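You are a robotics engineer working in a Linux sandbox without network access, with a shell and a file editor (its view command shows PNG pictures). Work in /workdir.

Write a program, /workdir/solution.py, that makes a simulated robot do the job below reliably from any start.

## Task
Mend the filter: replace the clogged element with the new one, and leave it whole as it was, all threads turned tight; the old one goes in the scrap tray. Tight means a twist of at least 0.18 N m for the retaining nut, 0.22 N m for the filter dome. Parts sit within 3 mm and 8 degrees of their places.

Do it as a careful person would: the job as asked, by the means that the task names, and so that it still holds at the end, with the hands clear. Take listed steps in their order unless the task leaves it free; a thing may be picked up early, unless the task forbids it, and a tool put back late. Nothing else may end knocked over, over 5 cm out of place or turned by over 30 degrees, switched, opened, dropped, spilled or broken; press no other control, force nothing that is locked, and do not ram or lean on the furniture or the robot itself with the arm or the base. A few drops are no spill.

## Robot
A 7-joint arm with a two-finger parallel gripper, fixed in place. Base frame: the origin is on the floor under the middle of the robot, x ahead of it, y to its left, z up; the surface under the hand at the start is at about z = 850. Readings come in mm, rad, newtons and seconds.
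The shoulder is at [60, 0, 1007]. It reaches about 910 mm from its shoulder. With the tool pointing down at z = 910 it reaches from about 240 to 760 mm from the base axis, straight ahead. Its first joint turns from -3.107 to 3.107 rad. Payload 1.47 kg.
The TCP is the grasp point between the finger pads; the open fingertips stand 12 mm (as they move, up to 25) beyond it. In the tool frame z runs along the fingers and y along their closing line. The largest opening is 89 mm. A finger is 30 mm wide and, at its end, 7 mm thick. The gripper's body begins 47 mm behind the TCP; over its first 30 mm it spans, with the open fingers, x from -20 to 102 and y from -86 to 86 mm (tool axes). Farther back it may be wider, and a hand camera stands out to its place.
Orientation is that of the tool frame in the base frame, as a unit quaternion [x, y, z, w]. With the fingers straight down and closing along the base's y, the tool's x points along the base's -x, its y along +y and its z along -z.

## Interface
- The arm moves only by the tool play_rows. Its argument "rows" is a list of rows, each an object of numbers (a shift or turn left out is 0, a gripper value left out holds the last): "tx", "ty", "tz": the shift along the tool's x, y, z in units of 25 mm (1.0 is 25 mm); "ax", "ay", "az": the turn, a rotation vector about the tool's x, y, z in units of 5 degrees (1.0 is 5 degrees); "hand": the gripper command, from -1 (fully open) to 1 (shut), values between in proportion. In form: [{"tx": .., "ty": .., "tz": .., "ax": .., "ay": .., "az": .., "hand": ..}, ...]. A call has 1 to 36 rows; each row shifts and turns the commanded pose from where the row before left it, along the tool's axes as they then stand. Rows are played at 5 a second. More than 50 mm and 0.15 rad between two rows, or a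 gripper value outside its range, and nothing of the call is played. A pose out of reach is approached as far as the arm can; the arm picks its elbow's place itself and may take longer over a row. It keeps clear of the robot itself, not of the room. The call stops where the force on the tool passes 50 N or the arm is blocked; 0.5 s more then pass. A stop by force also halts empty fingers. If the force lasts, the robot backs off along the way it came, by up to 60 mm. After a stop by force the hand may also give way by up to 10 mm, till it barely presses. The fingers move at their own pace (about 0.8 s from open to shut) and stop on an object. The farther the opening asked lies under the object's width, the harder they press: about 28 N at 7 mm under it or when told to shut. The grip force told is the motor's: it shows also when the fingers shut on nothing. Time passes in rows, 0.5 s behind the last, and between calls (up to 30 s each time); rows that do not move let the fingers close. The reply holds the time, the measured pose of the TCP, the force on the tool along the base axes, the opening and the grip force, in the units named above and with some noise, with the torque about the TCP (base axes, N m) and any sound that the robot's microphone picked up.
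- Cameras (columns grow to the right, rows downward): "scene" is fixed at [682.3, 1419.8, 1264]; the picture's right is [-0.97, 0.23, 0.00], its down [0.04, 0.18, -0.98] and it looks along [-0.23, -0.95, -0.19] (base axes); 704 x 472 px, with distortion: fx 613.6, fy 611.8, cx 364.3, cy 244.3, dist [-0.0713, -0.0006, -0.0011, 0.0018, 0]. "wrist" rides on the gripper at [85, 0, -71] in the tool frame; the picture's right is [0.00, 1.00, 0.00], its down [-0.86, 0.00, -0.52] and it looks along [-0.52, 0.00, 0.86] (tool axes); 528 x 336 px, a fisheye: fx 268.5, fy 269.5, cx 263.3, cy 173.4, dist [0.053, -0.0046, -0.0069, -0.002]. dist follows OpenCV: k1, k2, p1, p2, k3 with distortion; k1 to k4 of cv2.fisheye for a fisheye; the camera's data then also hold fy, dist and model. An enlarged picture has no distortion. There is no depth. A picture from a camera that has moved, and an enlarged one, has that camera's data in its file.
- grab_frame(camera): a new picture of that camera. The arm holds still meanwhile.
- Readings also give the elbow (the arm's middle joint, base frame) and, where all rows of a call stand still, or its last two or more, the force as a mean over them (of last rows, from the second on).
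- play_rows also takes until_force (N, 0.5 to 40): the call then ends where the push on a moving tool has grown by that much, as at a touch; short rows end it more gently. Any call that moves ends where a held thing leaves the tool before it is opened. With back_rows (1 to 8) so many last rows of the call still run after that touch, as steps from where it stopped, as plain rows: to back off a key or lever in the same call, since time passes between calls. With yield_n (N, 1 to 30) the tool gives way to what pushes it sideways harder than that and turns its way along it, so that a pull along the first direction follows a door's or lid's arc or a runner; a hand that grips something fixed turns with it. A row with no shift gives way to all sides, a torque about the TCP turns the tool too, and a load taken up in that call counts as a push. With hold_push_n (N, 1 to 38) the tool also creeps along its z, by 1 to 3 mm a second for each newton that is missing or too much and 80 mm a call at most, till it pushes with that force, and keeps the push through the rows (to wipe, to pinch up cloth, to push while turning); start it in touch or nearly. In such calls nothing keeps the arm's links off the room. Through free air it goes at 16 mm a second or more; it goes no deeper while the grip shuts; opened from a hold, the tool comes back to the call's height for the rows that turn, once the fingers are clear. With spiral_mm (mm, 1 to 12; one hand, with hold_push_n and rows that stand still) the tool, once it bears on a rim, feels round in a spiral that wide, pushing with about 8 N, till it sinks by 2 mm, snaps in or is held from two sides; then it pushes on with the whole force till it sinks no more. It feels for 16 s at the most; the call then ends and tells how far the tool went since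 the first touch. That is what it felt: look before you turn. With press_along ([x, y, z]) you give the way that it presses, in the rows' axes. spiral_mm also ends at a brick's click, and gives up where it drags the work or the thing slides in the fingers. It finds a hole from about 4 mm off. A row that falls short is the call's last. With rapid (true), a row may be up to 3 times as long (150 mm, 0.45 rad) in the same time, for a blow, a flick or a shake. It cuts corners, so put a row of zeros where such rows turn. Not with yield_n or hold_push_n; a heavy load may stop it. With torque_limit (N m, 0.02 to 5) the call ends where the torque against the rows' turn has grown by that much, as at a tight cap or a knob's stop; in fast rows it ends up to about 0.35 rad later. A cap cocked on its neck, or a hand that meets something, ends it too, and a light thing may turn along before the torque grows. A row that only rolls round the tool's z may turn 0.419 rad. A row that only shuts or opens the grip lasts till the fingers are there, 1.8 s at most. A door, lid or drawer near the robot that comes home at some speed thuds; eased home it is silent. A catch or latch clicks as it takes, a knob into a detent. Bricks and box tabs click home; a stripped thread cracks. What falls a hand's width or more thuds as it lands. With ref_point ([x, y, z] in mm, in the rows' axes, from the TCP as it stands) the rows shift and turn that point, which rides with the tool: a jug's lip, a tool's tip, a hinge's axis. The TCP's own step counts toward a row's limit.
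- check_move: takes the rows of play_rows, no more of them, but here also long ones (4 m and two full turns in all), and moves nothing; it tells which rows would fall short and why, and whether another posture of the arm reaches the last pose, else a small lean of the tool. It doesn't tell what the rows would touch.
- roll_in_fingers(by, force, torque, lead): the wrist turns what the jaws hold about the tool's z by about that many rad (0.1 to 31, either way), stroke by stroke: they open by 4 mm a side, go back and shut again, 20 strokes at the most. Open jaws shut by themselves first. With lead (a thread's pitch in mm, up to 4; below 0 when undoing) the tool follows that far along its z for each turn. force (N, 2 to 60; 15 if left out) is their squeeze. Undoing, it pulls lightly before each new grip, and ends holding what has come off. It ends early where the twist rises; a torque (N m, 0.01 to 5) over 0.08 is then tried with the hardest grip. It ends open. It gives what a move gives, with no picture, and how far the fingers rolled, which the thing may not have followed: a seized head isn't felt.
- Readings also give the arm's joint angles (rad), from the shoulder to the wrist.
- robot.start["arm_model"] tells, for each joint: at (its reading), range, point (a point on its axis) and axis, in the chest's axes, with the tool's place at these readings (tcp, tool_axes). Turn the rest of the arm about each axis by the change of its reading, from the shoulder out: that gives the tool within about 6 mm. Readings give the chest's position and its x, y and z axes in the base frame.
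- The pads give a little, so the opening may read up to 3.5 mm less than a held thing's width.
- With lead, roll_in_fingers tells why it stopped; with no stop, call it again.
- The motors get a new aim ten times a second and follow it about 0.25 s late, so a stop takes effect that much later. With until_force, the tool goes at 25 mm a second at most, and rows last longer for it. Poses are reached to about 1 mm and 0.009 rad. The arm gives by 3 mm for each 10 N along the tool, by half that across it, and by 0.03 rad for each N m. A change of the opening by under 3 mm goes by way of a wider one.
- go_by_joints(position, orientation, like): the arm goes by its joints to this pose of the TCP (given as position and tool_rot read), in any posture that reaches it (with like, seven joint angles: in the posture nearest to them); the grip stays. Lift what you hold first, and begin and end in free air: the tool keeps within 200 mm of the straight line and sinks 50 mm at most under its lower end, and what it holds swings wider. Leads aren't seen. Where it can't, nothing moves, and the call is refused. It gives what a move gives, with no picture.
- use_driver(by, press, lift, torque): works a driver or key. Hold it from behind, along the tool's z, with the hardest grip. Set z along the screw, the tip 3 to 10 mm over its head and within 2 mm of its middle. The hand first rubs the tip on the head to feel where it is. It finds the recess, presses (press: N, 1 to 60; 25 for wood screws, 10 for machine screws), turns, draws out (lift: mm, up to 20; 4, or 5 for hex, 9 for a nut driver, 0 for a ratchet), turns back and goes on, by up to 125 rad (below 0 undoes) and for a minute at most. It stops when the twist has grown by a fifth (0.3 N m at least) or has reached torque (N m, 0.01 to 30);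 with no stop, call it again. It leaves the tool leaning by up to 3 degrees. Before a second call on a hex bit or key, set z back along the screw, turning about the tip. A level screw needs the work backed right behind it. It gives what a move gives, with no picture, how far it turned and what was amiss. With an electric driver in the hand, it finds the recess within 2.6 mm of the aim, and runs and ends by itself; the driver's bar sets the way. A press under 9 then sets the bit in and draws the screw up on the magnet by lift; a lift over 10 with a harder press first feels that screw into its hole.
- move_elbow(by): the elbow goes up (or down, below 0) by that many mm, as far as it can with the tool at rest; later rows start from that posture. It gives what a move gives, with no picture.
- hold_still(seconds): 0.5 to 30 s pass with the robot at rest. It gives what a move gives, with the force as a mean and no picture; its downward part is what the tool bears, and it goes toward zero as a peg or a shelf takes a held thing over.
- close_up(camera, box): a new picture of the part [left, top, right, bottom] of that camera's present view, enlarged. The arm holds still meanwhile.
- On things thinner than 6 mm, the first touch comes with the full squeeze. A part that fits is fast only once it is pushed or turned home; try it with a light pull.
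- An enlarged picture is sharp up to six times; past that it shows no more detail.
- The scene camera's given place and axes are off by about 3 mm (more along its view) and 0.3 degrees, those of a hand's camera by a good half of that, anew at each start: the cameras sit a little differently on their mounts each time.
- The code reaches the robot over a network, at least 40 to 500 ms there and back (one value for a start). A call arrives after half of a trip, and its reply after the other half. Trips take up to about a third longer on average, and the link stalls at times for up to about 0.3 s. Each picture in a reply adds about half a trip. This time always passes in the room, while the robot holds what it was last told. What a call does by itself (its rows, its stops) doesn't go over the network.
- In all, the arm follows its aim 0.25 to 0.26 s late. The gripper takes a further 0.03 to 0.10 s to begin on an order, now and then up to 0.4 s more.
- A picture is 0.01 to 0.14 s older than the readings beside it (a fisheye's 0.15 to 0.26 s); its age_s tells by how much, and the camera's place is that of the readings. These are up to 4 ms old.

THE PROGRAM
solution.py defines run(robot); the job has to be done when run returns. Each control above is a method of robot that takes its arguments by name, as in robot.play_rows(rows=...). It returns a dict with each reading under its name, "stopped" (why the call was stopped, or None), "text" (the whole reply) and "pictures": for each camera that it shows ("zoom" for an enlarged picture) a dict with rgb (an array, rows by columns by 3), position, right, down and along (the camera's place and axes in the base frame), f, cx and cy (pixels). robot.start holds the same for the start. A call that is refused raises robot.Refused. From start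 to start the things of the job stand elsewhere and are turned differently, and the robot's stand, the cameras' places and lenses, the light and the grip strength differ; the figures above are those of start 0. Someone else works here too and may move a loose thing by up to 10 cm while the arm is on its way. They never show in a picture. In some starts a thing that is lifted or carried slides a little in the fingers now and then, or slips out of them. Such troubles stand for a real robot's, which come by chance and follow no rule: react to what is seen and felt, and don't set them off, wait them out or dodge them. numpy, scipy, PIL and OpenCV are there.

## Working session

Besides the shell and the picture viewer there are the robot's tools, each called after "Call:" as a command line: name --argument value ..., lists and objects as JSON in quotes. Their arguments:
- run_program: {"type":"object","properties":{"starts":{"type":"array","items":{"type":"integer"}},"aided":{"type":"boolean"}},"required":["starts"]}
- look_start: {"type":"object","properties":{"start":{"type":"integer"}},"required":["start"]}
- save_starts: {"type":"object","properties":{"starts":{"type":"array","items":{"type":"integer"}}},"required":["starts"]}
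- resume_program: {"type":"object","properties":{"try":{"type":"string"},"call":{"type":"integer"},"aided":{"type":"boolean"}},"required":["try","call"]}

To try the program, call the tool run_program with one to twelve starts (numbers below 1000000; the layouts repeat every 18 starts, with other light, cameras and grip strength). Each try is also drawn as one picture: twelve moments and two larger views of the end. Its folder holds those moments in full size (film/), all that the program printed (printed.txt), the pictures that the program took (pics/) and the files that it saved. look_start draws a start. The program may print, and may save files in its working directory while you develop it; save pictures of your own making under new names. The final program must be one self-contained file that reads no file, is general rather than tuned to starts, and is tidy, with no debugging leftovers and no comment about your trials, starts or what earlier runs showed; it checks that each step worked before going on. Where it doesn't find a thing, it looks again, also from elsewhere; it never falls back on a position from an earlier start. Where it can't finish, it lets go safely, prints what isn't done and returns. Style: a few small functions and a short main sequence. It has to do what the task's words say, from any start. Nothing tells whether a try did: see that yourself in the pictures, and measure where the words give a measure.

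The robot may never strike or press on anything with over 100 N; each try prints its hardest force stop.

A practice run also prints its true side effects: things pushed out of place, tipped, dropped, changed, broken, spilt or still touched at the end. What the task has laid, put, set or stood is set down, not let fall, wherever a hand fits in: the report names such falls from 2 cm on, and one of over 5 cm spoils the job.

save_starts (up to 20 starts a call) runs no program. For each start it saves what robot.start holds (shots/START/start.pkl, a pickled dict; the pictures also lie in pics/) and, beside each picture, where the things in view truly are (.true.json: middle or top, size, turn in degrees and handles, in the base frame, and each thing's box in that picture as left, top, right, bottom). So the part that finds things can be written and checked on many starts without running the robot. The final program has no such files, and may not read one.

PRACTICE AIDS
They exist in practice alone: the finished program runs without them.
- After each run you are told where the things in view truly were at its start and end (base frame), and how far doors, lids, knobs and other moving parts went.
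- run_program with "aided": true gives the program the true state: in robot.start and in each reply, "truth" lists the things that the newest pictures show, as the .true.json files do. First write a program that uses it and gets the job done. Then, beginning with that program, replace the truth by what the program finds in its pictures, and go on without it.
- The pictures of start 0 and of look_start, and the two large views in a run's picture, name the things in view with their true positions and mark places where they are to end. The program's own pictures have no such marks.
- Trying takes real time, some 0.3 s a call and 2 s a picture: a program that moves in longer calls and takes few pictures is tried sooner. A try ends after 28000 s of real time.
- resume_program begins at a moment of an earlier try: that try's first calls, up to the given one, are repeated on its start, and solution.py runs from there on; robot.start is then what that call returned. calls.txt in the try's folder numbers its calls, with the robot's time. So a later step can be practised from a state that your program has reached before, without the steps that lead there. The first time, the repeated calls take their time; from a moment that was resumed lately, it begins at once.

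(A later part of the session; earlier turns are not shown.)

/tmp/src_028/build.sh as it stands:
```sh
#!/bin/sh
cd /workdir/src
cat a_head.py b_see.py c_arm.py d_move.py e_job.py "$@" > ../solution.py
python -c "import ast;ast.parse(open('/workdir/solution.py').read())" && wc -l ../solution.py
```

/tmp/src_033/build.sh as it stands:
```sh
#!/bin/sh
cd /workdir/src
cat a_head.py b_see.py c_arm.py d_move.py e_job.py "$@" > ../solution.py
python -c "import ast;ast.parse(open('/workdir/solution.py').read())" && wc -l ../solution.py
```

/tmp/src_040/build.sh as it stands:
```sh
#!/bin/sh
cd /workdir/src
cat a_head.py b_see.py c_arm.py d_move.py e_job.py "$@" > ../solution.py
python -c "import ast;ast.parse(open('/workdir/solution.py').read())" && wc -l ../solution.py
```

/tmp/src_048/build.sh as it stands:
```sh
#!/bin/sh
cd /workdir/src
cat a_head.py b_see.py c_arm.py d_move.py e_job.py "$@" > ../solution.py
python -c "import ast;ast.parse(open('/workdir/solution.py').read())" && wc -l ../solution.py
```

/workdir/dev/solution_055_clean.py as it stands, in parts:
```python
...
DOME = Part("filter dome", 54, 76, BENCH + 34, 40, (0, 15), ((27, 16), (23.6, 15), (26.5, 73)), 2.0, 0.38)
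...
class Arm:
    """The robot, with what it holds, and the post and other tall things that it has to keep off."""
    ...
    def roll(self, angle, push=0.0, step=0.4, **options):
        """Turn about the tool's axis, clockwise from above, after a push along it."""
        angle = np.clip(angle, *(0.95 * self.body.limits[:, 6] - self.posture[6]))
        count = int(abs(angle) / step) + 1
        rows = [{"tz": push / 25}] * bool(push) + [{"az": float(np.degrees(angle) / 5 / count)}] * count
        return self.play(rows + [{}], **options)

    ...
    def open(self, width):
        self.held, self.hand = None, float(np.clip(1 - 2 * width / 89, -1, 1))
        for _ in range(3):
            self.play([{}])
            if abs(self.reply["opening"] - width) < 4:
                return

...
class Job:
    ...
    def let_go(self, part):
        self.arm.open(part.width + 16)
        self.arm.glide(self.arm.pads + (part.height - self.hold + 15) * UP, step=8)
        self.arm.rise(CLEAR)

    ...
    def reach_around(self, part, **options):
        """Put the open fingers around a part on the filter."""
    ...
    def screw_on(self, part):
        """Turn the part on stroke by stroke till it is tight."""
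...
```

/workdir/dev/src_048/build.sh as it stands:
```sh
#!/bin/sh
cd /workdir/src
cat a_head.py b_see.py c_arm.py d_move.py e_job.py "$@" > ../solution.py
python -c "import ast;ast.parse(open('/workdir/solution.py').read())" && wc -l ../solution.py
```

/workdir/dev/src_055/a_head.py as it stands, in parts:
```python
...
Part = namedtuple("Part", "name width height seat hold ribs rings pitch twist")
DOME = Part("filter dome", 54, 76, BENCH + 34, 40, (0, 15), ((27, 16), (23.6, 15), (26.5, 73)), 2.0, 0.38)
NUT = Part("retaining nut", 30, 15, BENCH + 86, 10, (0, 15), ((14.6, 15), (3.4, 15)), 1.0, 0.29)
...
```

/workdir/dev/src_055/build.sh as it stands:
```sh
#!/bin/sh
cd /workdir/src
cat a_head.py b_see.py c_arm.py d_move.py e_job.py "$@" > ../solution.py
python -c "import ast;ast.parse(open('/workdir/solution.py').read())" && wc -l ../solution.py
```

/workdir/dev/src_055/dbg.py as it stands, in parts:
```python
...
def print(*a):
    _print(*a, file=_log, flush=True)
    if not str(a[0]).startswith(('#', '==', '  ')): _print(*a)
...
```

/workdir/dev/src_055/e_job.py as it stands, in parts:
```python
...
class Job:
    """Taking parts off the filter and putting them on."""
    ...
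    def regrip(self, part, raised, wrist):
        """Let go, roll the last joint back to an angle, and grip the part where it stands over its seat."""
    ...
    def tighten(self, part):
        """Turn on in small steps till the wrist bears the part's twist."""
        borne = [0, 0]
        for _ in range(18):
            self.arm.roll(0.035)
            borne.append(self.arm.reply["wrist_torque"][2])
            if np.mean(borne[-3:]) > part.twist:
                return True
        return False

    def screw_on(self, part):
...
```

Call:
resume_program --try "056_start314" --call 228 --aided true

```text
start 314: the program ran to its end; ended at 575 s after 62 calls; force stops 0; side effects: vac nut is still touched; picture: runs/066_start314/film.png
truly, at the start (base frame, mm): new element middle [383.0, 603.0, 870.0], turned -138.0 degrees; retaining nut middle [460.0, 431.0, 943.0], turned -135.0 degrees; filter dome middle [460.0, 431.0, 922.0], turned -135.0 degrees; clogged element middle [460.0, 431.0, 916.0], turned -135.0 degrees; vac scrap top [342.0, 477.0, 854.0], turned 170.0 degrees; leaflet middle [572.0, 268.0, 983.0], turned -117.0 degrees
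truly, at the end (base frame, mm): new element middle [459.0, 431.0, 916.0], turned -152.0 degrees; retaining nut middle [460.0, 431.0, 944.0], turned -29.0 degrees; filter dome middle [385.0, 342.0, 888.0], turned 44.0 degrees; clogged element middle [344.0, 478.0, 874.0], turned -123.0 degrees; vac scrap top [342.0, 477.0, 854.0], turned 170.0 degrees; scrap tray middle [342.0, 477.0, 864.0], turned 170.0 degrees; leaflet middle [572.0, 268.0, 983.0], turned -117.0 degrees
5] 
t -35 [-71.0] [-152.0] [0.06, 0.25, 0.39] [-1.6, -2.2, 1.2] 
t -33 [-73.0] [-152.0] [0.1, 0.2, 0.32] [-1.7, -2.4, 0.7] 
t -32 [-74.0] [-152.0] [0.05, -0.13, 0.41] [-0.2, 2.2, -0.7] 
t -30 [-74.0] [-152.0] [0.05, 0.11, 0.23] [-1.4, -0.9, -1.3] 
t -27 [-74.0] [-152.0] [0.02, -0.05, 0.35] [0.2, 0.5, 0.1] 
t -26 [-74.0] [-152.0] [0.02, -0.08, 0.36] [0.5, 0.0, -0.2] 
t -23 [-74.0] [-152.0] [-0.02, -0.1, 0.31] [0.0, 0.0, -0.5] 
t -21 [-74.0] [-152.0] [-0.01, -0.23, 0.25] [0.9, 1.5, -0.9] 
t -19 [-75.0] [-152.0] [0.11, 0.15, 0.25] [2.9, 1.3, 0.2] 
t -17 [-75.0] [-152.0] [-0.01, -0.18, 0.21] [-0.6, 2.7, 0.7] 
t -16 [-75.0] [-152.0] [0.05, 0.0, 0.2] [-0.1, 2.3, 0.6] 
t -14 [-75.0] [-152.0] [-0.01, -0.03, 0.45] [-3.3, 0.7, 0.6] 
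t -12 [-75.0] [-152.0] [-0.03, 0.05, 0.41] [-1.1, 0.8, 0.4] 
t -10 [-75.0] [-152.0] [0.06, -0.05, 0.46] [-0.5, -0.2, -1.9] 
t -8 [-75.0] [-152.0] [0.0, -0.01, 0.32] [0.0, -0.1, -3.0] 
T -2 [-76.0] [-152.0] [-0.02, -0.04, 0.33] [-1.3, 0.5, -2.6] 
T 3 [-76.0] [-152.0] [0.07, 0.15, 0.2] [-0.6, 0.0, -0.9] 
T 9 [-76.0] [-152.0] [0.02, -0.01, 0.28] [-1.3, -1.2, -0.9] 
T 14 [-76.0] [-152.0] [0.09, 0.01, 0.41] [0.7, 0.2, -0.4] 
T 20 [-76.0] [-152.0] [0.18, 0.1, 0.19] [0.1, -2.8, -0.4] 
T 26 [-76.0] [-152.0] [-0.24, -0.14, 0.0] [-0.2, -0.5, 0.5] 
T 31 [-76.0] [-152.0] [0.03, 0.08, 0.22] [2.8, 1.3, 0.5] 
T 36 [-76.0] [-152.0] [-0.04, -0.01, 0.4] [0.6, -2.7, 0.1] 
T 42 [-77.0] [-152.0] [-0.12, 0.05, 0.22] [2.1, -3.4, 0.1] 
T 48 [-77.0] [-152.0] [0.04, 0.04, 0.25] [1.4, -1.5, -1.1] 
U 43 [-76.0] [-152.0] [-0.12, 0.03, -0.34] [-2.1, -5.4, 1.9] 
U 37 [-76.0] [-152.0] [-0.06, 0.07, -0.16] [-1.3, -3.2, 0.1] 
U 31 [-76.0] [-152.0] [-0.18, -0.01, -0.25] [-0.4, -1.3, 1.2] 
U 26 [-76.0] [-152.0] [-0.09, -0.1, -0.33] [-0.4, -1.1, 2.2] 
U 21 [-76.0] [-152.0] [0.09, 0.03, -0.27] [-0.4, 2.0, 2.6] 
U 15 [-76.0] [-152.0] [-0.04, -0.02, -0.3] [0.3, 2.1, 2.4] 
U 10 [-76.0] [-152.0] [0.0, -0.06, -0.39] [-0.2, 2.4, 2.1] 
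U 4 [-75.0] [-152.0] [-0.1, -0.02, -0.49] [-0.6, 0.4, 1.2] 
U -2 [-69.0] [-152.0] [0.1, 0.05, -0.21] [-2.5, 3.1, -0.1] 
U -7 [-64.0] [-152.0] [-0.06, -0.12, -0.05] [-0.9, 2.8, 0.0] 
U -13 [-58.0] [-152.0] [0.08, 0.02, -0.12] [-1.2, 4.2, -0.2] 
U -18 [-52.0] [-152.0] [0.01, -0.07, -0.12] [-1.4, -1.0, 2.0] 
U -24 [-46.0] [-152.0] [-0.03, -0.11, -0.06] [-0.1, 0.4, 1.8] 
U -30 [-40.0] [-152.0] [-0.04, -0.11, 0.01] [-1.5, -0.4, 2.5] 
U -35 [-35.0] [-152.0] [0.0, -0.05, 0.01] [-3.2, -1.5, 3.1] 
U -41 [-29.0] [-152.0] [-0.04, -0.04, 0.03] [-1.0, 2.4, 2.5]
```

```bash
cd /workdir/runs; head -22 066_start314/printed.txt
```

```text
grip -125 [-95.0] [-152.0] [0.02, -0.03, 0.04] [0.1, 1.8, -0.1] 
stroke 117 [13.0] [-152.0] [0.02, -0.04, 0.03] [0.1, -0.4, 3.6] 
grip -117 [13.0] [-152.0] [-0.05, -0.02, 0.0] [-1.0, -1.6, 1.2] 
stroke -50 [-59.0] [-152.0] [0.09, 0.05, -0.13] [1.7, 0.6, -0.5] 
t -48 [-60.0] [-152.0] [0.06, -0.05, 0.18] [1.7, 1.1, -0.5] 
t -47 [-62.0] [-152.0] [0.0, 0.03, 0.3] [-3.7, -3.6, 2.6] 
t -45 [-64.0] [-152.0] [0.13, -0.18, 0.21] [-1.3, 0.3, -0.9] 
t -43 [-66.0] [-152.0] [0.09, -0.04, 0.2] [-2.6, -1.4, -0.4] 
t -41 [-67.0] [-152.0] [0.04, -0.17, 0.31] [-0.5, 1.0, -1.6] 
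t -39 [-69.0] [-152.0] [0.0, -0.03, 0.18] [1.2, 0.7, 0.5] 
t -37 [-70.0] [-152.0] [-0.01, -0.29, 0.34] [-0.9, -1.0, 1.5] 
t -35 [-71.0] [-152.0] [0.06, 0.25, 0.39] [-1.6, -2.2, 1.2] 
t -33 [-73.0] [-152.0] [0.1, 0.2, 0.32] [-1.7, -2.4, 0.7] 
t -32 [-74.0] [-152.0] [0.05, -0.13, 0.41] [-0.2, 2.2, -0.7] 
t -30 [-74.0] [-152.0] [0.05, 0.11, 0.23] [-1.4, -0.9, -1.3] 
t -27 [-74.0] [-152.0] [0.02, -0.05, 0.35] [0.2, 0.5, 0.1] 
t -26 [-74.0] [-152.0] [0.02, -0.08, 0.36] [0.5, 0.0, -0.2] 
t -23 [-74.0] [-152.0] [-0.02, -0.1, 0.31] [0.0, 0.0, -0.5] 
t -21 [-74.0] [-152.0] [-0.01, -0.23, 0.25] [0.9, 1.5, -0.9] 
t -19 [-75.0] [-152.0] [0.11, 0.15, 0.25] [2.9, 1.3, 0.2] 
t -17 [-75.0] [-152.0] [-0.01, -0.18, 0.21] [-0.6, 2.7, 0.7] 
t -16 [-75.0] [-152.0] [0.05, 0.0, 0.2] [-0.1, 2.3, 0.6] 
```

```bash
cd /workdir/runs; for d in 0[2-5]*_start*; do [ -f $d/log.txt ] || continue; awk -v d=$d '/== tighten retaining/{f=1;next} /-> tighten/{f=0} f&&/^#/{for(i=1;i<=NF;i++) {if($i ~ /^g[0-9]/ && $i !~ /go/) g=substr($i,2); if($i ~ /^T-?[0-9]/) s=s" "substr($i,2)}; n++} END{if(n) print g, n, d, s}' $d/log.txt; done | sort -n > /tmp/tight.txt; wc -l /tmp/tight.txt; head -8 /tmp/tight.txt; tail -6 /tmp/tight.txt; cut -d' ' -f2 /tmp/tight.txt | sort -n | uniq -c | tr '\n' ';'; echo; sort -k2,2n /tmp/tight.txt | head -8
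```

```text
57 /tmp/tight.txt
27.4 11 051_start8  0.08 0.14 0.1 0.2 0.16 0.19 0.21 0.28 0.27 0.26 0.35
27.4 14 056_start306  0.12 0.13 0.1 0.13 0.15 0.18 0.15 0.14 0.27 0.22 0.19 0.26 0.24 0.43
27.5 10 048_start2  0.16 0.07 0.18 0.21 0.13 0.19 0.27 0.28 0.28 0.32
27.5 12 047_start5  0.01 0.14 0.15 0.18 0.22 0.22 0.19 0.23 0.25 0.3 0.27 0.39
27.5 3 050_start243  0.24 0.36 0.29
27.6 10 020_start14  0.17 0.21 0.23 0.16 0.18 0.24 0.31 0.27 0.39 0.31
27.6 10 054_start0  0.13 0.16 0.09 0.16 0.27 0.14 0.24 0.29 0.32 0.36
27.6 12 033_start75  0.1 0.15 0.14 0.12 0.21 0.19 0.16 0.21 0.28 0.28 0.25 0.39
28.4 12 033_start88  0.2 0.14 0.18 0.16 0.25 0.26 0.26 0.21 0.16 0.19 0.37 0.34
28.4 5 047_start4  0.2 0.17 0.24 0.35 0.42
28.4 7 020_start7  0.25 0.24 0.28 0.2 0.28 0.32 0.41
28.5 6 028_start3  0.25 0.28 0.17 0.28 0.32 0.34
28.6 10 052_start12  0.16 0.27 0.28 0.27 0.26 0.33 0.16 0.25 0.25 0.51
28.8 12 053_start16  0.15 0.17 0.17 0.21 0.25 0.2 0.18 0.18 0.22 0.33 0.27 0.42
      2 3;      8 5;      4 6;      4 7;      8 8;      1 9;      4 10;      4 11;      5 12;      4 13;      4 14;      3 15;      1 16;      1 17;      2 21;      1 22;      1 26;
27.5 3 050_start243  0.24 0.36 0.29
27.9 3 028_start6  0.29 0.34 0.26
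27.7 5 048_start5103  0.27 0.3 0.27 0.28 0.37
27.8 5 047_start6  0.22 0.3 0.21 0.32 0.38
27.8 5 053_start13  0.17 0.25 0.23 0.36 0.29
27.9 5 035_start54  0.2 0.23 0.27 0.28 0.35
28.0 5 033_start80  0.22 0.22 0.25 0.39 0.39
28.0 5 056_start314  0.18 0.2 0.33 0.32 0.3
```

```bash
cd /workdir/src; cat > /tmp/e.py <<'EOF'
import sys; sys.path.insert(0,'/workdir/src'); from ed import *
sub('e_job.py', '''        """Turn on in small steps till the wrist bears the part's twist."""''', '''        """Turn on in small steps till the wrist bears the part's twist, and a little farther to be sure of it."""''')
sub('e_job.py', '''            if np.mean(borne[-3:]) > part.twist:
                return True
''', '''            if np.mean(borne[-3:]) > part.twist:
                self.arm.roll(0.1, step=0.035)
                return True
''')
sub('a_head.py', '2.0, 0.38)', '2.0, 0.33)')
EOF
python /tmp/e.py; awk 'length>120' [a-e]_*.py
cat > x_measure.py <<'EOF'


_screw_on = Job.screw_on
def _measured(self, part):
    """After tightening: undo by steps, logging the true angle and the torque, then tighten again."""
    _screw_on(self, part)
    arm = self.arm
    yaw = lambda: [t["yaw"] for t in arm.reply["truth"] if t["name"] == part.name][0]
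    arm.robot.grab_frame(camera="scene")
    self.regrip(part, 0, 1.0)
    y0, rows = yaw(), []
    for _ in range(14):
        arm.roll(-0.06); rows.append(((yaw() - y0 + 180) % 360 - 180, -arm.reply["wrist_torque"][2]))
    a, t = np.array(rows).T
    free = (a > 0.5) & (a < (30 if part is NUT else 24))
    k = np.polyfit(a[free], t[free], 1) if free.sum() > 2 else [0, 0]
    print(part.name, "twist at 0: %.2f, free after %.0f deg;" % (k[1], -k[1] / (k[0] - 1e-9)), " ".join("%d:%.2f" % r for r in rows))
    _screw_on(self, part)
Job.screw_on = _measured
EOF
./build.sh x_measure.py
```

```text
1149 ../solution.py
```

Call:
run_program --starts '[318,320,322,1407,1408,1409]' --aided true

```text
start 318: the program ran to its end; ended at 694 s after 372 calls; force stops 0; side effects: none; picture: runs/067_start318/film.png
truly, at the start (base frame, mm): new element middle [545.0, 394.0, 870.0], turned 75.0 degrees; retaining nut middle [530.0, 290.0, 943.0], turned -135.0 degrees; filter dome middle [530.0, 290.0, 922.0], turned -135.0 degrees; clogged element middle [530.0, 290.0, 916.0], turned -135.0 degrees; vac scrap top [449.0, 180.0, 854.0], turned -135.0 degrees; scrap tray middle [449.0, 180.0, 864.0], turned -135.0 degrees
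truly, at the end (base frame, mm): new element middle [530.0, 290.0, 916.0], turned 68.0 degrees; retaining nut middle [530.0, 290.0, 943.0], turned -56.0 degrees; filter dome middle [530.0, 290.0, 922.0], turned 60.0 degrees; clogged element middle [451.0, 182.0, 874.0], turned -119.0 degrees; vac scrap top [449.0, 180.0, 854.0], turned -135.0 degrees; scrap tray middle [449.0, 180.0, 864.0], turned -135.0 degrees; leaflet middle [703.0, 97.0, 983.0], turned -121.0 degrees
retaining nut twist at 0: 0.30, free after 31 deg; 0:0.09 0:0.12 0:0.40 3:0.30 6:0.36 10:0.12 13:0.04 16:0.13 20:0.12 23:0.09 27:0.09 30:0.08 34:0.04 37:-0.02
filter dome twist at 0: 0.51, free after 25 deg; 3:0.44 6:0.38 10:0.33 13:0.23 17:0.14 20:0.11 24:0.07 27:0.03 31:0.05 34:0.02 37:0.05 41:0.04 45:-0.00 48:0.03
The filter is mended.

start 320: the program ran to its end; ended at 756 s after 362 calls; force stops 0; side effects: none; picture: runs/067_start320/film.png
truly, at the start (base frame, mm): new element middle [476.0, 56.0, 870.0], turned -77.0 degrees; retaining nut middle [523.0, 283.0, 943.0], turned -45.0 degrees; filter dome middle [523.0, 283.0, 922.0], turned -45.0 degrees; clogged element middle [523.0, 283.0, 916.0], turned -45.0 degrees; vac scrap top [633.0, 202.0, 854.0], turned -45.0 degrees; scrap tray middle [633.0, 202.0, 864.0], turned -45.0 degrees
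truly, at the end (base frame, mm): new element middle [524.0, 283.0, 916.0], turned -53.0 degrees; retaining nut middle [523.0, 283.0, 943.0], turned -144.0 degrees; filter dome middle [523.0, 283.0, 922.0], turned 176.0 degrees; clogged element middle [636.0, 205.0, 874.0], turned -34.0 degrees; vac scrap top [633.0, 202.0, 854.0], turned -45.0 degrees; scrap tray middle [633.0, 202.0, 864.0], turned -45.0 degrees; leaflet middle [684.0, 477.0, 983.0], turned -40.0 degrees
retaining nut twist at 0: 0.25, free after 31 deg; 1:0.37 1:0.20 1:0.09 1:0.16 1:0.29 1:0.18 4:0.38 8:0.31 11:0.19 15:-0.00 18:0.15 21:0.06 25:0.04 29:0.03
filter dome twist at 0: 0.43, free after 34 deg; 2:0.40 6:0.36 10:0.30 13:0.26 17:0.19 20:0.20 24:0.12 27:0.04 31:0.03 34:0.03 38:0.03 41:0.03 45:0.04 48:-0.01
The filter is mended.

start 322: the program ran to its end; ended at 712 s after 359 calls; force stops 0; side effects: none; picture: runs/067_start322/film.png
truly, at the start (base frame, mm): new element middle [446.0, 615.0, 870.0], turned -124.0 degrees; retaining nut middle [460.0, 431.0, 943.0], turned -135.0 degrees; filter dome middle [460.0, 431.0, 922.0], turned -135.0 degrees; clogged element middle [460.0, 431.0, 916.0], turned -135.0 degrees; vac scrap top [331.0, 487.0, 854.0], turned 79.0 degrees
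truly, at the end (base frame, mm): new element middle [460.0, 431.0, 916.0], turned -134.0 degrees; retaining nut middle [460.0, 431.0, 943.0], turned 33.0 degrees; filter dome middle [460.0, 431.0, 922.0], turned 101.0 degrees; clogged element middle [329.0, 488.0, 874.0], turned -121.0 degrees; vac scrap top [331.0, 487.0, 854.0], turned 79.0 degrees; leaflet middle [652.0, 329.0, 983.0], turned -148.0 degrees; scrap tray middle [331.0, 487.0, 864.0], turned 79.0 degrees
retaining nut twist at 0: 0.32, free after 30 deg; 2:0.23 6:0.35 9:0.28 12:0.09 16:0.15 19:0.13 23:0.08 26:0.07 29:-0.03 33:0.03 36:0.02 40:0.06 43:0.01 47:0.05
filter dome twist at 0: 0.43, free after 30 deg; 2:0.39 6:0.37 9:0.31 13:0.25 16:0.14 20:0.14 23:0.14 27:0.05 31:0.02 34:0.11 37:0.05 41:0.02 44:0.06 48:0.08
The filter is mended.

start 1407: the program ran to its end; ended at 873 s after 388 calls; force stops 0; side effects: none; picture: runs/067_start1407/film.png
truly, at the start (base frame, mm): new element middle [602.0, 435.0, 870.0], turned 121.0 degrees; retaining nut middle [601.0, 290.0, 943.0], turned -135.0 degrees; filter dome middle [601.0, 290.0, 922.0], turned -135.0 degrees; clogged element middle [601.0, 290.0, 916.0], turned -135.0 degrees; vac scrap top [477.0, 380.0, 854.0], turned 122.0 degrees; scrap tray middle [477.0, 380.0, 864.0], turned 122.0 degrees; leaflet middle [741.0, 140.0, 983.0], turned -131.0 degrees
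truly, at the end (base frame, mm): new element middle [601.0, 290.0, 916.0], turned 117.0 degrees; retaining nut middle [601.0, 290.0, 943.0], turned 33.0 degrees; filter dome middle [601.0, 290.0, 922.0], turned 79.0 degrees; clogged element middle [477.0, 379.0, 874.0], turned -99.0 degrees; vac scrap top [477.0, 380.0, 854.0], turned 122.0 degrees; leaflet middle [741.0, 140.0, 983.0], turned -131.0 degrees; scrap tray middle [477.0, 380.0, 864.0], turned 122.0 degrees
retaining nut twist at 0: 0.31, free after 29 deg; 0:0.21 0:0.25 0:0.37 0:0.34 3:0.36 7:0.12 10:0.26 14:0.11 17:0.11 20:0.04 24:0.11 27:0.03 31:0.03 34:0.04
filter dome twist at 0: 0.45, free after 28 deg; 3:0.40 6:0.32 10:0.32 14:0.24 17:0.19 20:0.10 24:0.04 27:0.09 31:-0.02 34:0.08 38:0.03 41:0.04 45:0.03 48:0.05
The filter is mended.

start 1408: the program ran to its end; ended at 739 s after 403 calls; force stops 0; side effects: none; picture: runs/067_start1408/film.png
truly, at the start (base frame, mm): new element middle [683.0, 319.0, 870.0], turned -7.0 degrees; retaining nut middle [566.0, 255.0, 943.0], turned -135.0 degrees; filter dome middle [566.0, 255.0, 922.0], turned -135.0 degrees; clogged element middle [566.0, 255.0, 916.0], turned -135.0 degrees; vac scrap top [480.0, 381.0, 854.0], turned 34.0 degrees
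truly, at the end (base frame, mm): new element middle [565.0, 255.0, 916.0], turned 38.0 degrees; retaining nut middle [566.0, 255.0, 943.0], turned -53.0 degrees; filter dome middle [566.0, 255.0, 922.0], turned 61.0 degrees; clogged element middle [478.0, 383.0, 874.0], turned -97.0 degrees; vac scrap top [480.0, 381.0, 854.0], turned 34.0 degrees; scrap tray middle [480.0, 381.0, 864.0], turned 34.0 degrees; leaflet middle [753.0, 88.0, 983.0], turned -127.0 degrees
retaining nut twist at 0: 0.32, free after 30 deg; 0:0.24 0:0.21 0:0.22 1:0.25 1:0.33 3:0.25 6:0.34 10:0.24 13:0.14 16:0.11 20:0.16 24:0.03 27:0.04 31:0.02
filter dome twist at 0: 0.43, free after 32 deg; 2:0.38 6:0.40 9:0.29 13:0.27 17:0.19 20:0.17 24:0.08 27:-0.00 31:0.03 34:0.01 37:0.03 41:0.03 44:0.06 48:0.08
The filter is mended.

start 1409: the program ran to its end; ended at 656 s after 363 calls; force stops 0; side effects: none; picture: runs/067_start1409/film.png
truly, at the start (base frame, mm): new element middle [244.0, 415.0, 870.0], turned 132.0 degrees; retaining nut middle [424.0, 325.0, 943.0], turned -135.0 degrees; filter dome middle [424.0, 325.0, 922.0], turned -135.0 degrees; clogged element middle [424.0, 325.0, 916.0], turned -135.0 degrees; vac scrap top [327.0, 350.0, 854.0], turned 135.0 degrees; leaflet middle [574.0, 227.0, 983.0], turned -134.0 degrees; scrap tray middle [327.0, 350.0, 864.0], turned 135.0 degrees
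truly, at the end (base frame, mm): new element middle [425.0, 325.0, 916.0], turned 108.0 degrees; retaining nut middle [424.0, 325.0, 943.0], turned 16.0 degrees; filter dome middle [424.0, 325.0, 922.0], turned 112.0 degrees; clogged element middle [327.0, 352.0, 874.0], turned -124.0 degrees; vac scrap top [327.0, 350.0, 854.0], turned 135.0 degrees; leaflet middle [574.0, 227.0, 983.0], turned -134.0 degrees; scrap tray middle [327.0, 350.0, 864.0], turned 135.0 degrees
retaining nut twist at 0: 0.33, free after 31 deg; 0:0.22 0:0.28 3:0.23 6:0.30 10:0.27 13:0.19 16:0.19 20:0.12 23:0.11 27:-0.00 30:0.06 34:-0.00 37:0.03 41:-0.03
filter dome twist at 0: 0.45, free after 28 deg; 2:0.42 6:0.34 10:0.29 13:0.24 16:0.20 20:0.12 24:0.11 27:0.08 31:0.07 34:0.06 37:0.04 41:0.04 44:0.05 48:0.03
The filter is mended.
```

```bash
cd /workdir/runs; for d in 0[2-5]*_start*; do [ -f $d/log.txt ] || continue; awk -v d=$d '/== tighten filter/{f=1;next} /-> tighten/{f=0} f&&/^#/{for(i=1;i<=NF;i++) {if($i ~ /^T-?[0-9]/) s=s" "substr($i,2)}; n++} END{if(n) print n, d, s}' $d/log.txt; done | sort -n > /tmp/tight.txt; cut -d' ' -f1 /tmp/tight.txt | uniq -c | tr '\n' ';'; echo; head -8 /tmp/tight.txt; grep -n -A12 "== tighten filter" 056_start314/log.txt | cut -c1-60 | tail -8
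cd ../src; cat > x_strip.py <<'EOF'


def run(robot):
    import pickle
    r = robot.grab_frame(camera="wrist")
    start = dict(robot.start); start["pictures"] = r["pictures"]
    if "arm_model" not in start:
        start["arm_model"] = pickle.load(open("/workdir/shots/0/start.pkl", "rb"))["arm_model"]
    robot.start.update(start)
    job = Job(Arm(robot)); arm = job.arm
    job.bench.axis = np.array([459.79, 431.12]); job.strokes[DOME] = 4
    job.reach_around(DOME, turns=[0.0])
    job.screw_on(DOME)
    job.regrip(DOME, 0, -1.0)
    out = []
    for i in range(30):
        arm.roll(0.05)
        out.append("%s:%.2f%s" % ([t["yaw"] for t in arm.reply["truth"] if t["name"] == DOME.name][0], arm.reply["wrist_torque"][2], "CRACK" * ("crack" in arm.reply["text"])))
    print(" ".join(out))
    job.let_go(DOME)
EOF
./build.sh x_strip.py
```

```text
      8 4;     20 5;      6 6;     14 7;      1 8;
4 020_start2  0.33 0.35 0.37 0.43
4 020_start5  0.34 0.36 0.38 0.38
4 033_start80  0.35 0.35 0.42 0.43
4 047_start120  0.34 0.37 0.37 0.42
4 047_start4  0.33 0.36 0.39 0.41
4 047_start8  0.31 0.33 0.41 0.43
4 051_start120  0.31 0.37 0.39 0.38
4 051_start5  0.29 0.37 0.4 0.41
397-#287 play2  t617.9 [459.4, 431.4, 940.0] y-68 l[1 2] F[-
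398-  -> tighten filter dome True
399-  -> screw_on filter dome None
400-#288 play1  t619.1 [459.4, 430.7, 939.8] y-69 l[1 2] F[-
401-#289 play8  t621.5 [460.7, 430.1, 990.3] y-69 l[1 2] F[0
402-#290 play2  t622.7 [460.1, 431.8, 1002.6] y-69 l[1 2] F[
403-== sits filter dome
404-#291 go_b0  t624.3 [460.0, 430.6, 1013.5] y-65 l[ 3 -2] 
1150 ../solution.py
```

Call:
resume_program --try "056_start314" --call 293 --aided true

```text
start 314: the program ran to its end; ended at 693 s after 51 calls; force stops 0; side effects: none; picture: runs/068_start314/film.png
truly, at the start (base frame, mm): new element middle [383.0, 603.0, 870.0], turned -138.0 degrees; retaining nut middle [460.0, 431.0, 943.0], turned -135.0 degrees; filter dome middle [460.0, 431.0, 922.0], turned -135.0 degrees; clogged element middle [460.0, 431.0, 916.0], turned -135.0 degrees; vac scrap top [342.0, 477.0, 854.0], turned 170.0 degrees; leaflet middle [572.0, 268.0, 983.0], turned -117.0 degrees
truly, at the end (base frame, mm): new element middle [460.0, 431.0, 916.0], turned -164.0 degrees; retaining nut middle [460.0, 431.0, 943.0], turned -62.0 degrees; filter dome middle [460.0, 431.0, 922.0], turned 124.0 degrees; clogged element middle [344.0, 478.0, 874.0], turned -123.0 degrees; vac scrap top [342.0, 477.0, 854.0], turned 170.0 degrees; scrap tray middle [342.0, 477.0, 864.0], turned 170.0 degrees; leaflet middle [572.0, 268.0, 983.0], turned -117.0 degrees
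124.0:0.65 124.0:0.68 124.0:0.66 124.0:0.69 124.0:0.73 124.0:0.82 124.0:0.69 124.0:0.66 124.0:0.83 124.0:0.42 124.0:0.44 124.0:0.42 124.0:0.57 124.0:0.62 124.0:0.81 124.0:0.78 124.0:0.45 124.0:0.52 124.0:0.76 124.0:0.60 124.0:0.72 124.0:0.60 124.0:0.66 124.0:0.73 124.0:0.82 124.0:0.69 124.0:0.70 124.0:0.76 124.0:0.42 124.0:0.54
```

```bash
cd /workdir/src; ./build.sh; cp ../solution.py ../dev/solution_069_clean.py; rm -rf ../dev/src_069; cp -r . ../dev/src_069; cd ..; awk 'length>120' solution.py; grep -n -i "truth\|print(\|open(\"\|pickle\|import \|trial\|debug" solution.py | grep -v "arm.open"; python - <<'EOF'
import ast,re
src=open('/workdir/solution.py').read(); t=ast.parse(src)
names=[n.name for n in ast.walk(t) if isinstance(n,(ast.FunctionDef,ast.ClassDef))]
names+=[x.id for n in t.body if isinstance(n,ast.Assign) for x in n.targets if isinstance(x,ast.Name)]
print([n for n in names if len(re.findall(r'\b'+n+r'\b',src))<2])
print(sorted([(n.end_lineno-n.lineno+1,n.name) for n in ast.walk(t) if isinstance(n,ast.FunctionDef)])[-6:])
EOF
```

```text
1130 ../solution.py
5:from collections import namedtuple
6:from contextlib import suppress
8:import cv2
9:import numpy as np
10:from scipy.optimize import least_squares
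11:from scipy.signal import fftconvolve
12:from scipy.sparse.csgraph import dijkstra
13:from scipy.spatial.transform import Rotation
1058:        print(f"Trying again: {trouble}.")
1127:        print("The filter is mended.")
1129:        print(f"Stopped: {trouble}. Not done: {'; '.join(name for name, _ in steps)}.")
['run']
[(23, 'tip'), (24, 'find_filter'), (24, 'survey'), (25, 'calibrate'), (27, 'ways'), (29, 'put_on')]
```

Call:
run_program --starts '[2412,2413,2414,2415,2416,2417,2418,2419,2420,2421,2422,2423]'

```text
start 2412: the program ran to its end; ended at 660 s after 323 calls; force stops 0; side effects: none; picture: runs/069_start2412/film.png
truly, at the start (base frame, mm): new element middle [459.0, 417.0, 870.0], turned 35.0 degrees; retaining nut middle [495.0, 325.0, 943.0], turned -135.0 degrees; filter dome middle [495.0, 325.0, 922.0], turned -135.0 degrees; clogged element middle [495.0, 325.0, 916.0], turned -135.0 degrees; vac scrap top [414.0, 216.0, 854.0], turned -135.0 degrees; scrap tray middle [414.0, 216.0, 864.0], turned -135.0 degrees; leaflet middle [622.0, 150.0, 983.0], turned -143.0 degrees
truly, at the end (base frame, mm): new element middle [494.0, 326.0, 916.0], turned 26.0 degrees; retaining nut middle [495.0, 325.0, 943.0], turned 59.0 degrees; filter dome middle [495.0, 325.0, 922.0], turned 83.0 degrees; clogged element middle [415.0, 218.0, 874.0], turned -163.0 degrees; vac scrap top [414.0, 216.0, 854.0], turned -135.0 degrees; leaflet middle [622.0, 150.0, 983.0], turned -143.0 degrees; scrap tray middle [414.0, 216.0, 864.0], turned -135.0 degrees
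The filter is mended.

start 2413: the program ran to its end; ended at 643 s after 336 calls; force stops 0; side effects: none; picture: runs/069_start2413/film.png
truly, at the start (base frame, mm): new element middle [513.0, 539.0, 870.0], turned 96.0 degrees; retaining nut middle [495.0, 325.0, 943.0], turned -135.0 degrees; filter dome middle [495.0, 325.0, 922.0], turned -135.0 degrees; clogged element middle [495.0, 325.0, 916.0], turned -135.0 degrees; vac scrap top [414.0, 216.0, 854.0], turned -135.0 degrees; leaflet middle [642.0, 142.0, 983.0], turned -122.0 degrees; scrap tray middle [414.0, 216.0, 864.0], turned -135.0 degrees
truly, at the end (base frame, mm): new element middle [495.0, 325.0, 916.0], turned 88.0 degrees; retaining nut middle [495.0, 325.0, 943.0], turned -53.0 degrees; filter dome middle [495.0, 325.0, 922.0], turned 105.0 degrees; clogged element middle [415.0, 218.0, 874.0], turned -140.0 degrees; vac scrap top [414.0, 216.0, 854.0], turned -135.0 degrees; scrap tray middle [414.0, 216.0, 864.0], turned -135.0 degrees; leaflet middle [642.0, 142.0, 983.0], turned -122.0 degrees
The filter is mended.

start 2414: the program ran to its end; ended at 662 s after 323 calls; force stops 0; side effects: none; picture: runs/069_start2414/film.png
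truly, at the start (base frame, mm): new element middle [629.0, 427.0, 870.0], turned 125.0 degrees; retaining nut middle [566.0, 325.0, 943.0], turned -135.0 degrees; filter dome middle [566.0, 325.0, 922.0], turned -135.0 degrees; clogged element middle [566.0, 325.0, 916.0], turned -135.0 degrees; vac scrap top [484.0, 216.0, 854.0], turned -135.0 degrees; scrap tray middle [484.0, 216.0, 864.0], turned -135.0 degrees; leaflet middle [723.0, 155.0, 983.0], turned -119.0 degrees
truly, at the end (base frame, mm): new element middle [566.0, 325.0, 916.0], turned 118.0 degrees; retaining nut middle [566.0, 325.0, 943.0], turned -17.0 degrees; filter dome middle [566.0, 325.0, 922.0], turned 120.0 degrees; clogged element middle [486.0, 217.0, 874.0], turned -141.0 degrees; vac scrap top [484.0, 216.0, 854.0], turned -135.0 degrees; scrap tray middle [484.0, 216.0, 864.0], turned -135.0 degrees; leaflet middle [723.0, 155.0, 983.0], turned -119.0 degrees
The filter is mended.

start 2415: the program ran to its end; ended at 608 s after 301 calls; force stops 0; side effects: none; picture: runs/069_start2415/film.png
truly, at the start (base frame, mm): new element middle [602.0, 435.0, 870.0], turned 121.0 degrees; retaining nut middle [601.0, 290.0, 943.0], turned -135.0 degrees; filter dome middle [601.0, 290.0, 922.0], turned -135.0 degrees; clogged element middle [601.0, 290.0, 916.0], turned -135.0 degrees; vac scrap top [477.0, 380.0, 854.0], turned 122.0 degrees; scrap tray middle [477.0, 380.0, 864.0], turned 122.0 degrees
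truly, at the end (base frame, mm): new element middle [601.0, 290.0, 916.0], turned 111.0 degrees; retaining nut middle [601.0, 290.0, 943.0], turned -62.0 degrees; filter dome middle [601.0, 290.0, 922.0], turned 123.0 degrees; clogged element middle [477.0, 381.0, 874.0], turned -100.0 degrees; vac scrap top [477.0, 380.0, 854.0], turned 122.0 degrees; leaflet middle [741.0, 140.0, 983.0], turned -131.0 degrees; scrap tray middle [477.0, 380.0, 864.0], turned 122.0 degrees
The filter is mended.

start 2416: the program ran to its end; ended at 667 s after 322 calls; force stops 0; side effects: none; picture: runs/069_start2416/film.png
truly, at the start (base frame, mm): new element middle [683.0, 319.0, 870.0], turned -7.0 degrees; retaining nut middle [566.0, 255.0, 943.0], turned -135.0 degrees; filter dome middle [566.0, 255.0, 922.0], turned -135.0 degrees; clogged element middle [566.0, 255.0, 916.0], turned -135.0 degrees; vac scrap top [480.0, 381.0, 854.0], turned 34.0 degrees; scrap tray middle [480.0, 381.0, 864.0], turned 34.0 degrees
truly, at the end (base frame, mm): new element middle [565.0, 255.0, 916.0], turned 38.0 degrees; retaining nut middle [566.0, 255.0, 943.0], turned -24.0 degrees; filter dome middle [566.0, 255.0, 922.0], turned 149.0 degrees; clogged element middle [481.0, 382.0, 874.0], turned -98.0 degrees; vac scrap top [480.0, 381.0, 854.0], turned 34.0 degrees; scrap tray middle [480.0, 381.0, 864.0], turned 34.0 degrees; leaflet middle [753.0, 88.0, 983.0], turned -127.0 degrees
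The filter is mended.

start 2417: the program ran to its end; ended at 703 s after 304 calls; force stops 0; side effects: none; picture: runs/069_start2417/film.png
truly, at the start (base frame, mm): new element middle [244.0, 415.0, 870.0], turned 132.0 degrees; retaining nut middle [424.0, 325.0, 943.0], turned -135.0 degrees; filter dome middle [424.0, 325.0, 922.0], turned -135.0 degrees; clogged element middle [424.0, 325.0, 916.0], turned -135.0 degrees; vac scrap top [327.0, 350.0, 854.0], turned 135.0 degrees; leaflet middle [574.0, 227.0, 983.0], turned -134.0 degrees; scrap tray middle [327.0, 350.0, 864.0], turned 135.0 degrees
truly, at the end (base frame, mm): new element middle [424.0, 325.0, 916.0], turned 61.0 degrees; retaining nut middle [424.0, 325.0, 943.0], turned 19.0 degrees; filter dome middle [424.0, 325.0, 922.0], turned 133.0 degrees; clogged element middle [329.0, 351.0, 874.0], turned -146.0 degrees; vac scrap top [327.0, 350.0, 854.0], turned 135.0 degrees; leaflet middle [574.0, 227.0, 983.0], turned -134.0 degrees; scrap tray middle [327.0, 350.0, 864.0], turned 135.0 degrees
The filter is mended.

start 2418: the program ran to its end; ended at 612 s after 309 calls; force stops 0; side effects: none; picture: runs/069_start2418/film.png
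truly, at the start (base frame, mm): new element middle [426.0, 534.0, 870.0], turned 106.0 degrees; retaining nut middle [495.0, 396.0, 943.0], turned -135.0 degrees; filter dome middle [495.0, 396.0, 922.0], turned -135.0 degrees; clogged element middle [495.0, 396.0, 916.0], turned -135.0 degrees; vac scrap top [414.0, 286.0, 854.0], turned -135.0 degrees; scrap tray middle [414.0, 286.0, 864.0], turned -135.0 degrees; leaflet middle [608.0, 182.0, 983.0], turned -138.0 degrees
truly, at the end (base frame, mm): new element middle [495.0, 396.0, 916.0], turned 93.0 degrees; retaining nut middle [495.0, 396.0, 943.0], turned -56.0 degrees; filter dome middle [495.0, 396.0, 922.0], turned 78.0 degrees; clogged element middle [416.0, 289.0, 874.0], turned -141.0 degrees; vac scrap top [414.0, 286.0, 854.0], turned -135.0 degrees; scrap tray middle [414.0, 286.0, 864.0], turned -135.0 degrees; leaflet middle [608.0, 182.0, 983.0], turned -138.0 degrees
The filter is mended.

start 2419: the program ran to its end; ended at 677 s after 325 calls; force stops 0; side effects: none; picture: runs/069_start2419/film.png
truly, at the start (base frame, mm): new element middle [405.0, 364.0, 870.0], turned 27.0 degrees; retaining nut middle [495.0, 325.0, 943.0], turned -135.0 degrees; filter dome middle [495.0, 325.0, 922.0], turned -135.0 degrees; clogged element middle [495.0, 325.0, 916.0], turned -135.0 degrees; vac scrap top [414.0, 216.0, 854.0], turned -135.0 degrees; leaflet middle [681.0, 149.0, 983.0], turned -124.0 degrees; scrap tray middle [414.0, 216.0, 864.0], turned -135.0 degrees
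truly, at the end (base frame, mm): new element middle [495.0, 326.0, 916.0], turned 14.0 degrees; retaining nut middle [495.0, 325.0, 943.0], turned -55.0 degrees; filter dome middle [495.0, 325.0, 922.0], turned 124.0 degrees; clogged element middle [415.0, 218.0, 874.0], turned -118.0 degrees; vac scrap top [414.0, 216.0, 854.0], turned -135.0 degrees; scrap tray middle [414.0, 216.0, 864.0], turned -135.0 degrees; leaflet middle [681.0, 149.0, 983.0], turned -124.0 degrees
The filter is mended.

start 2420: the program ran to its end; ended at 699 s after 334 calls; force stops 0; side effects: none; picture: runs/069_start2420/film.png
truly, at the start (base frame, mm): new element middle [383.0, 603.0, 870.0], turned -138.0 degrees; retaining nut middle [460.0, 431.0, 943.0], turned -135.0 degrees; filter dome middle [460.0, 431.0, 922.0], turned -135.0 degrees; clogged element middle [460.0, 431.0, 916.0], turned -135.0 degrees; vac scrap top [342.0, 477.0, 854.0], turned 170.0 degrees; leaflet middle [572.0, 268.0, 983.0], turned -117.0 degrees; scrap tray middle [342.0, 477.0, 864.0], turned 170.0 degrees
truly, at the end (base frame, mm): new element middle [459.0, 432.0, 916.0], turned -155.0 degrees; retaining nut middle [460.0, 431.0, 943.0], turned -66.0 degrees; filter dome middle [460.0, 431.0, 922.0], turned 124.0 degrees; clogged element middle [341.0, 479.0, 874.0], turned -123.0 degrees; vac scrap top [342.0, 477.0, 854.0], turned 170.0 degrees; leaflet middle [572.0, 268.0, 983.0], turned -117.0 degrees; scrap tray middle [342.0, 477.0, 864.0], turned 170.0 degrees
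The filter is mended.

start 2421: the program ran to its end; ended at 633 s after 340 calls; force stops 0; side effects: none; picture: runs/069_start2421/film.png
truly, at the start (base frame, mm): new element middle [383.0, 485.0, 870.0], turned 68.0 degrees; retaining nut middle [424.0, 325.0, 943.0], turned -135.0 degrees; filter dome middle [424.0, 325.0, 922.0], turned -135.0 degrees; clogged element middle [424.0, 325.0, 916.0], turned -135.0 degrees; vac scrap top [302.0, 409.0, 854.0], turned 147.0 degrees; scrap tray middle [302.0, 409.0, 864.0], turned 147.0 degrees
truly, at the end (base frame, mm): new element middle [425.0, 325.0, 916.0], turned 54.0 degrees; retaining nut middle [424.0, 325.0, 943.0], turned 70.0 degrees; filter dome middle [424.0, 325.0, 922.0], turned 133.0 degrees; clogged element middle [302.0, 409.0, 874.0], turned -117.0 degrees; vac scrap top [302.0, 409.0, 854.0], turned 147.0 degrees; leaflet middle [524.0, 161.0, 983.0], turned -155.0 degrees; scrap tray middle [302.0, 409.0, 864.0], turned 147.0 degrees
The filter is mended.

start 2422: the program ran to its end; ended at 623 s after 310 calls; force stops 0; side effects: none; picture: runs/069_start2422/film.png
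truly, at the start (base frame, mm): new element middle [539.0, 516.0, 870.0], turned -41.0 degrees; retaining nut middle [495.0, 325.0, 943.0], turned -135.0 degrees; filter dome middle [495.0, 325.0, 922.0], turned -135.0 degrees; clogged element middle [495.0, 325.0, 916.0], turned -135.0 degrees; vac scrap top [349.0, 400.0, 854.0], turned 144.0 degrees; leaflet middle [672.0, 183.0, 983.0], turned -130.0 degrees; scrap tray middle [349.0, 400.0, 864.0], turned 144.0 degrees
truly, at the end (base frame, mm): new element middle [495.0, 325.0, 916.0], turned -55.0 degrees; retaining nut middle [495.0, 325.0, 943.0], turned 9.0 degrees; filter dome middle [495.0, 325.0, 922.0], turned 107.0 degrees; clogged element middle [346.0, 401.0, 874.0], turned -96.0 degrees; vac scrap top [349.0, 400.0, 854.0], turned 144.0 degrees; leaflet middle [672.0, 183.0, 983.0], turned -130.0 degrees; scrap tray middle [349.0, 400.0, 864.0], turned 144.0 degrees
The filter is mended.

start 2423: the program ran to its end; ended at 637 s after 295 calls; force stops 0; side effects: none; picture: runs/069_start2423/film.png
truly, at the start (base frame, mm): new element middle [417.0, 391.0, 870.0], turned -18.0 degrees; retaining nut middle [389.0, 290.0, 943.0], turned -135.0 degrees; filter dome middle [389.0, 290.0, 922.0], turned -135.0 degrees; clogged element middle [389.0, 290.0, 916.0], turned -135.0 degrees; vac scrap top [308.0, 180.0, 854.0], turned -135.0 degrees; scrap tray middle [308.0, 180.0, 864.0], turned -135.0 degrees
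truly, at the end (base frame, mm): new element middle [389.0, 290.0, 916.0], turned -24.0 degrees; retaining nut middle [389.0, 290.0, 943.0], turned 76.0 degrees; filter dome middle [389.0, 290.0, 922.0], turned 138.0 degrees; clogged element middle [309.0, 183.0, 874.0], turned -140.0 degrees; vac scrap top [308.0, 180.0, 854.0], turned -135.0 degrees; scrap tray middle [308.0, 180.0, 864.0], turned -135.0 degrees; leaflet middle [558.0, 90.0, 983.0], turned -148.0 degrees
The filter is mended.
```

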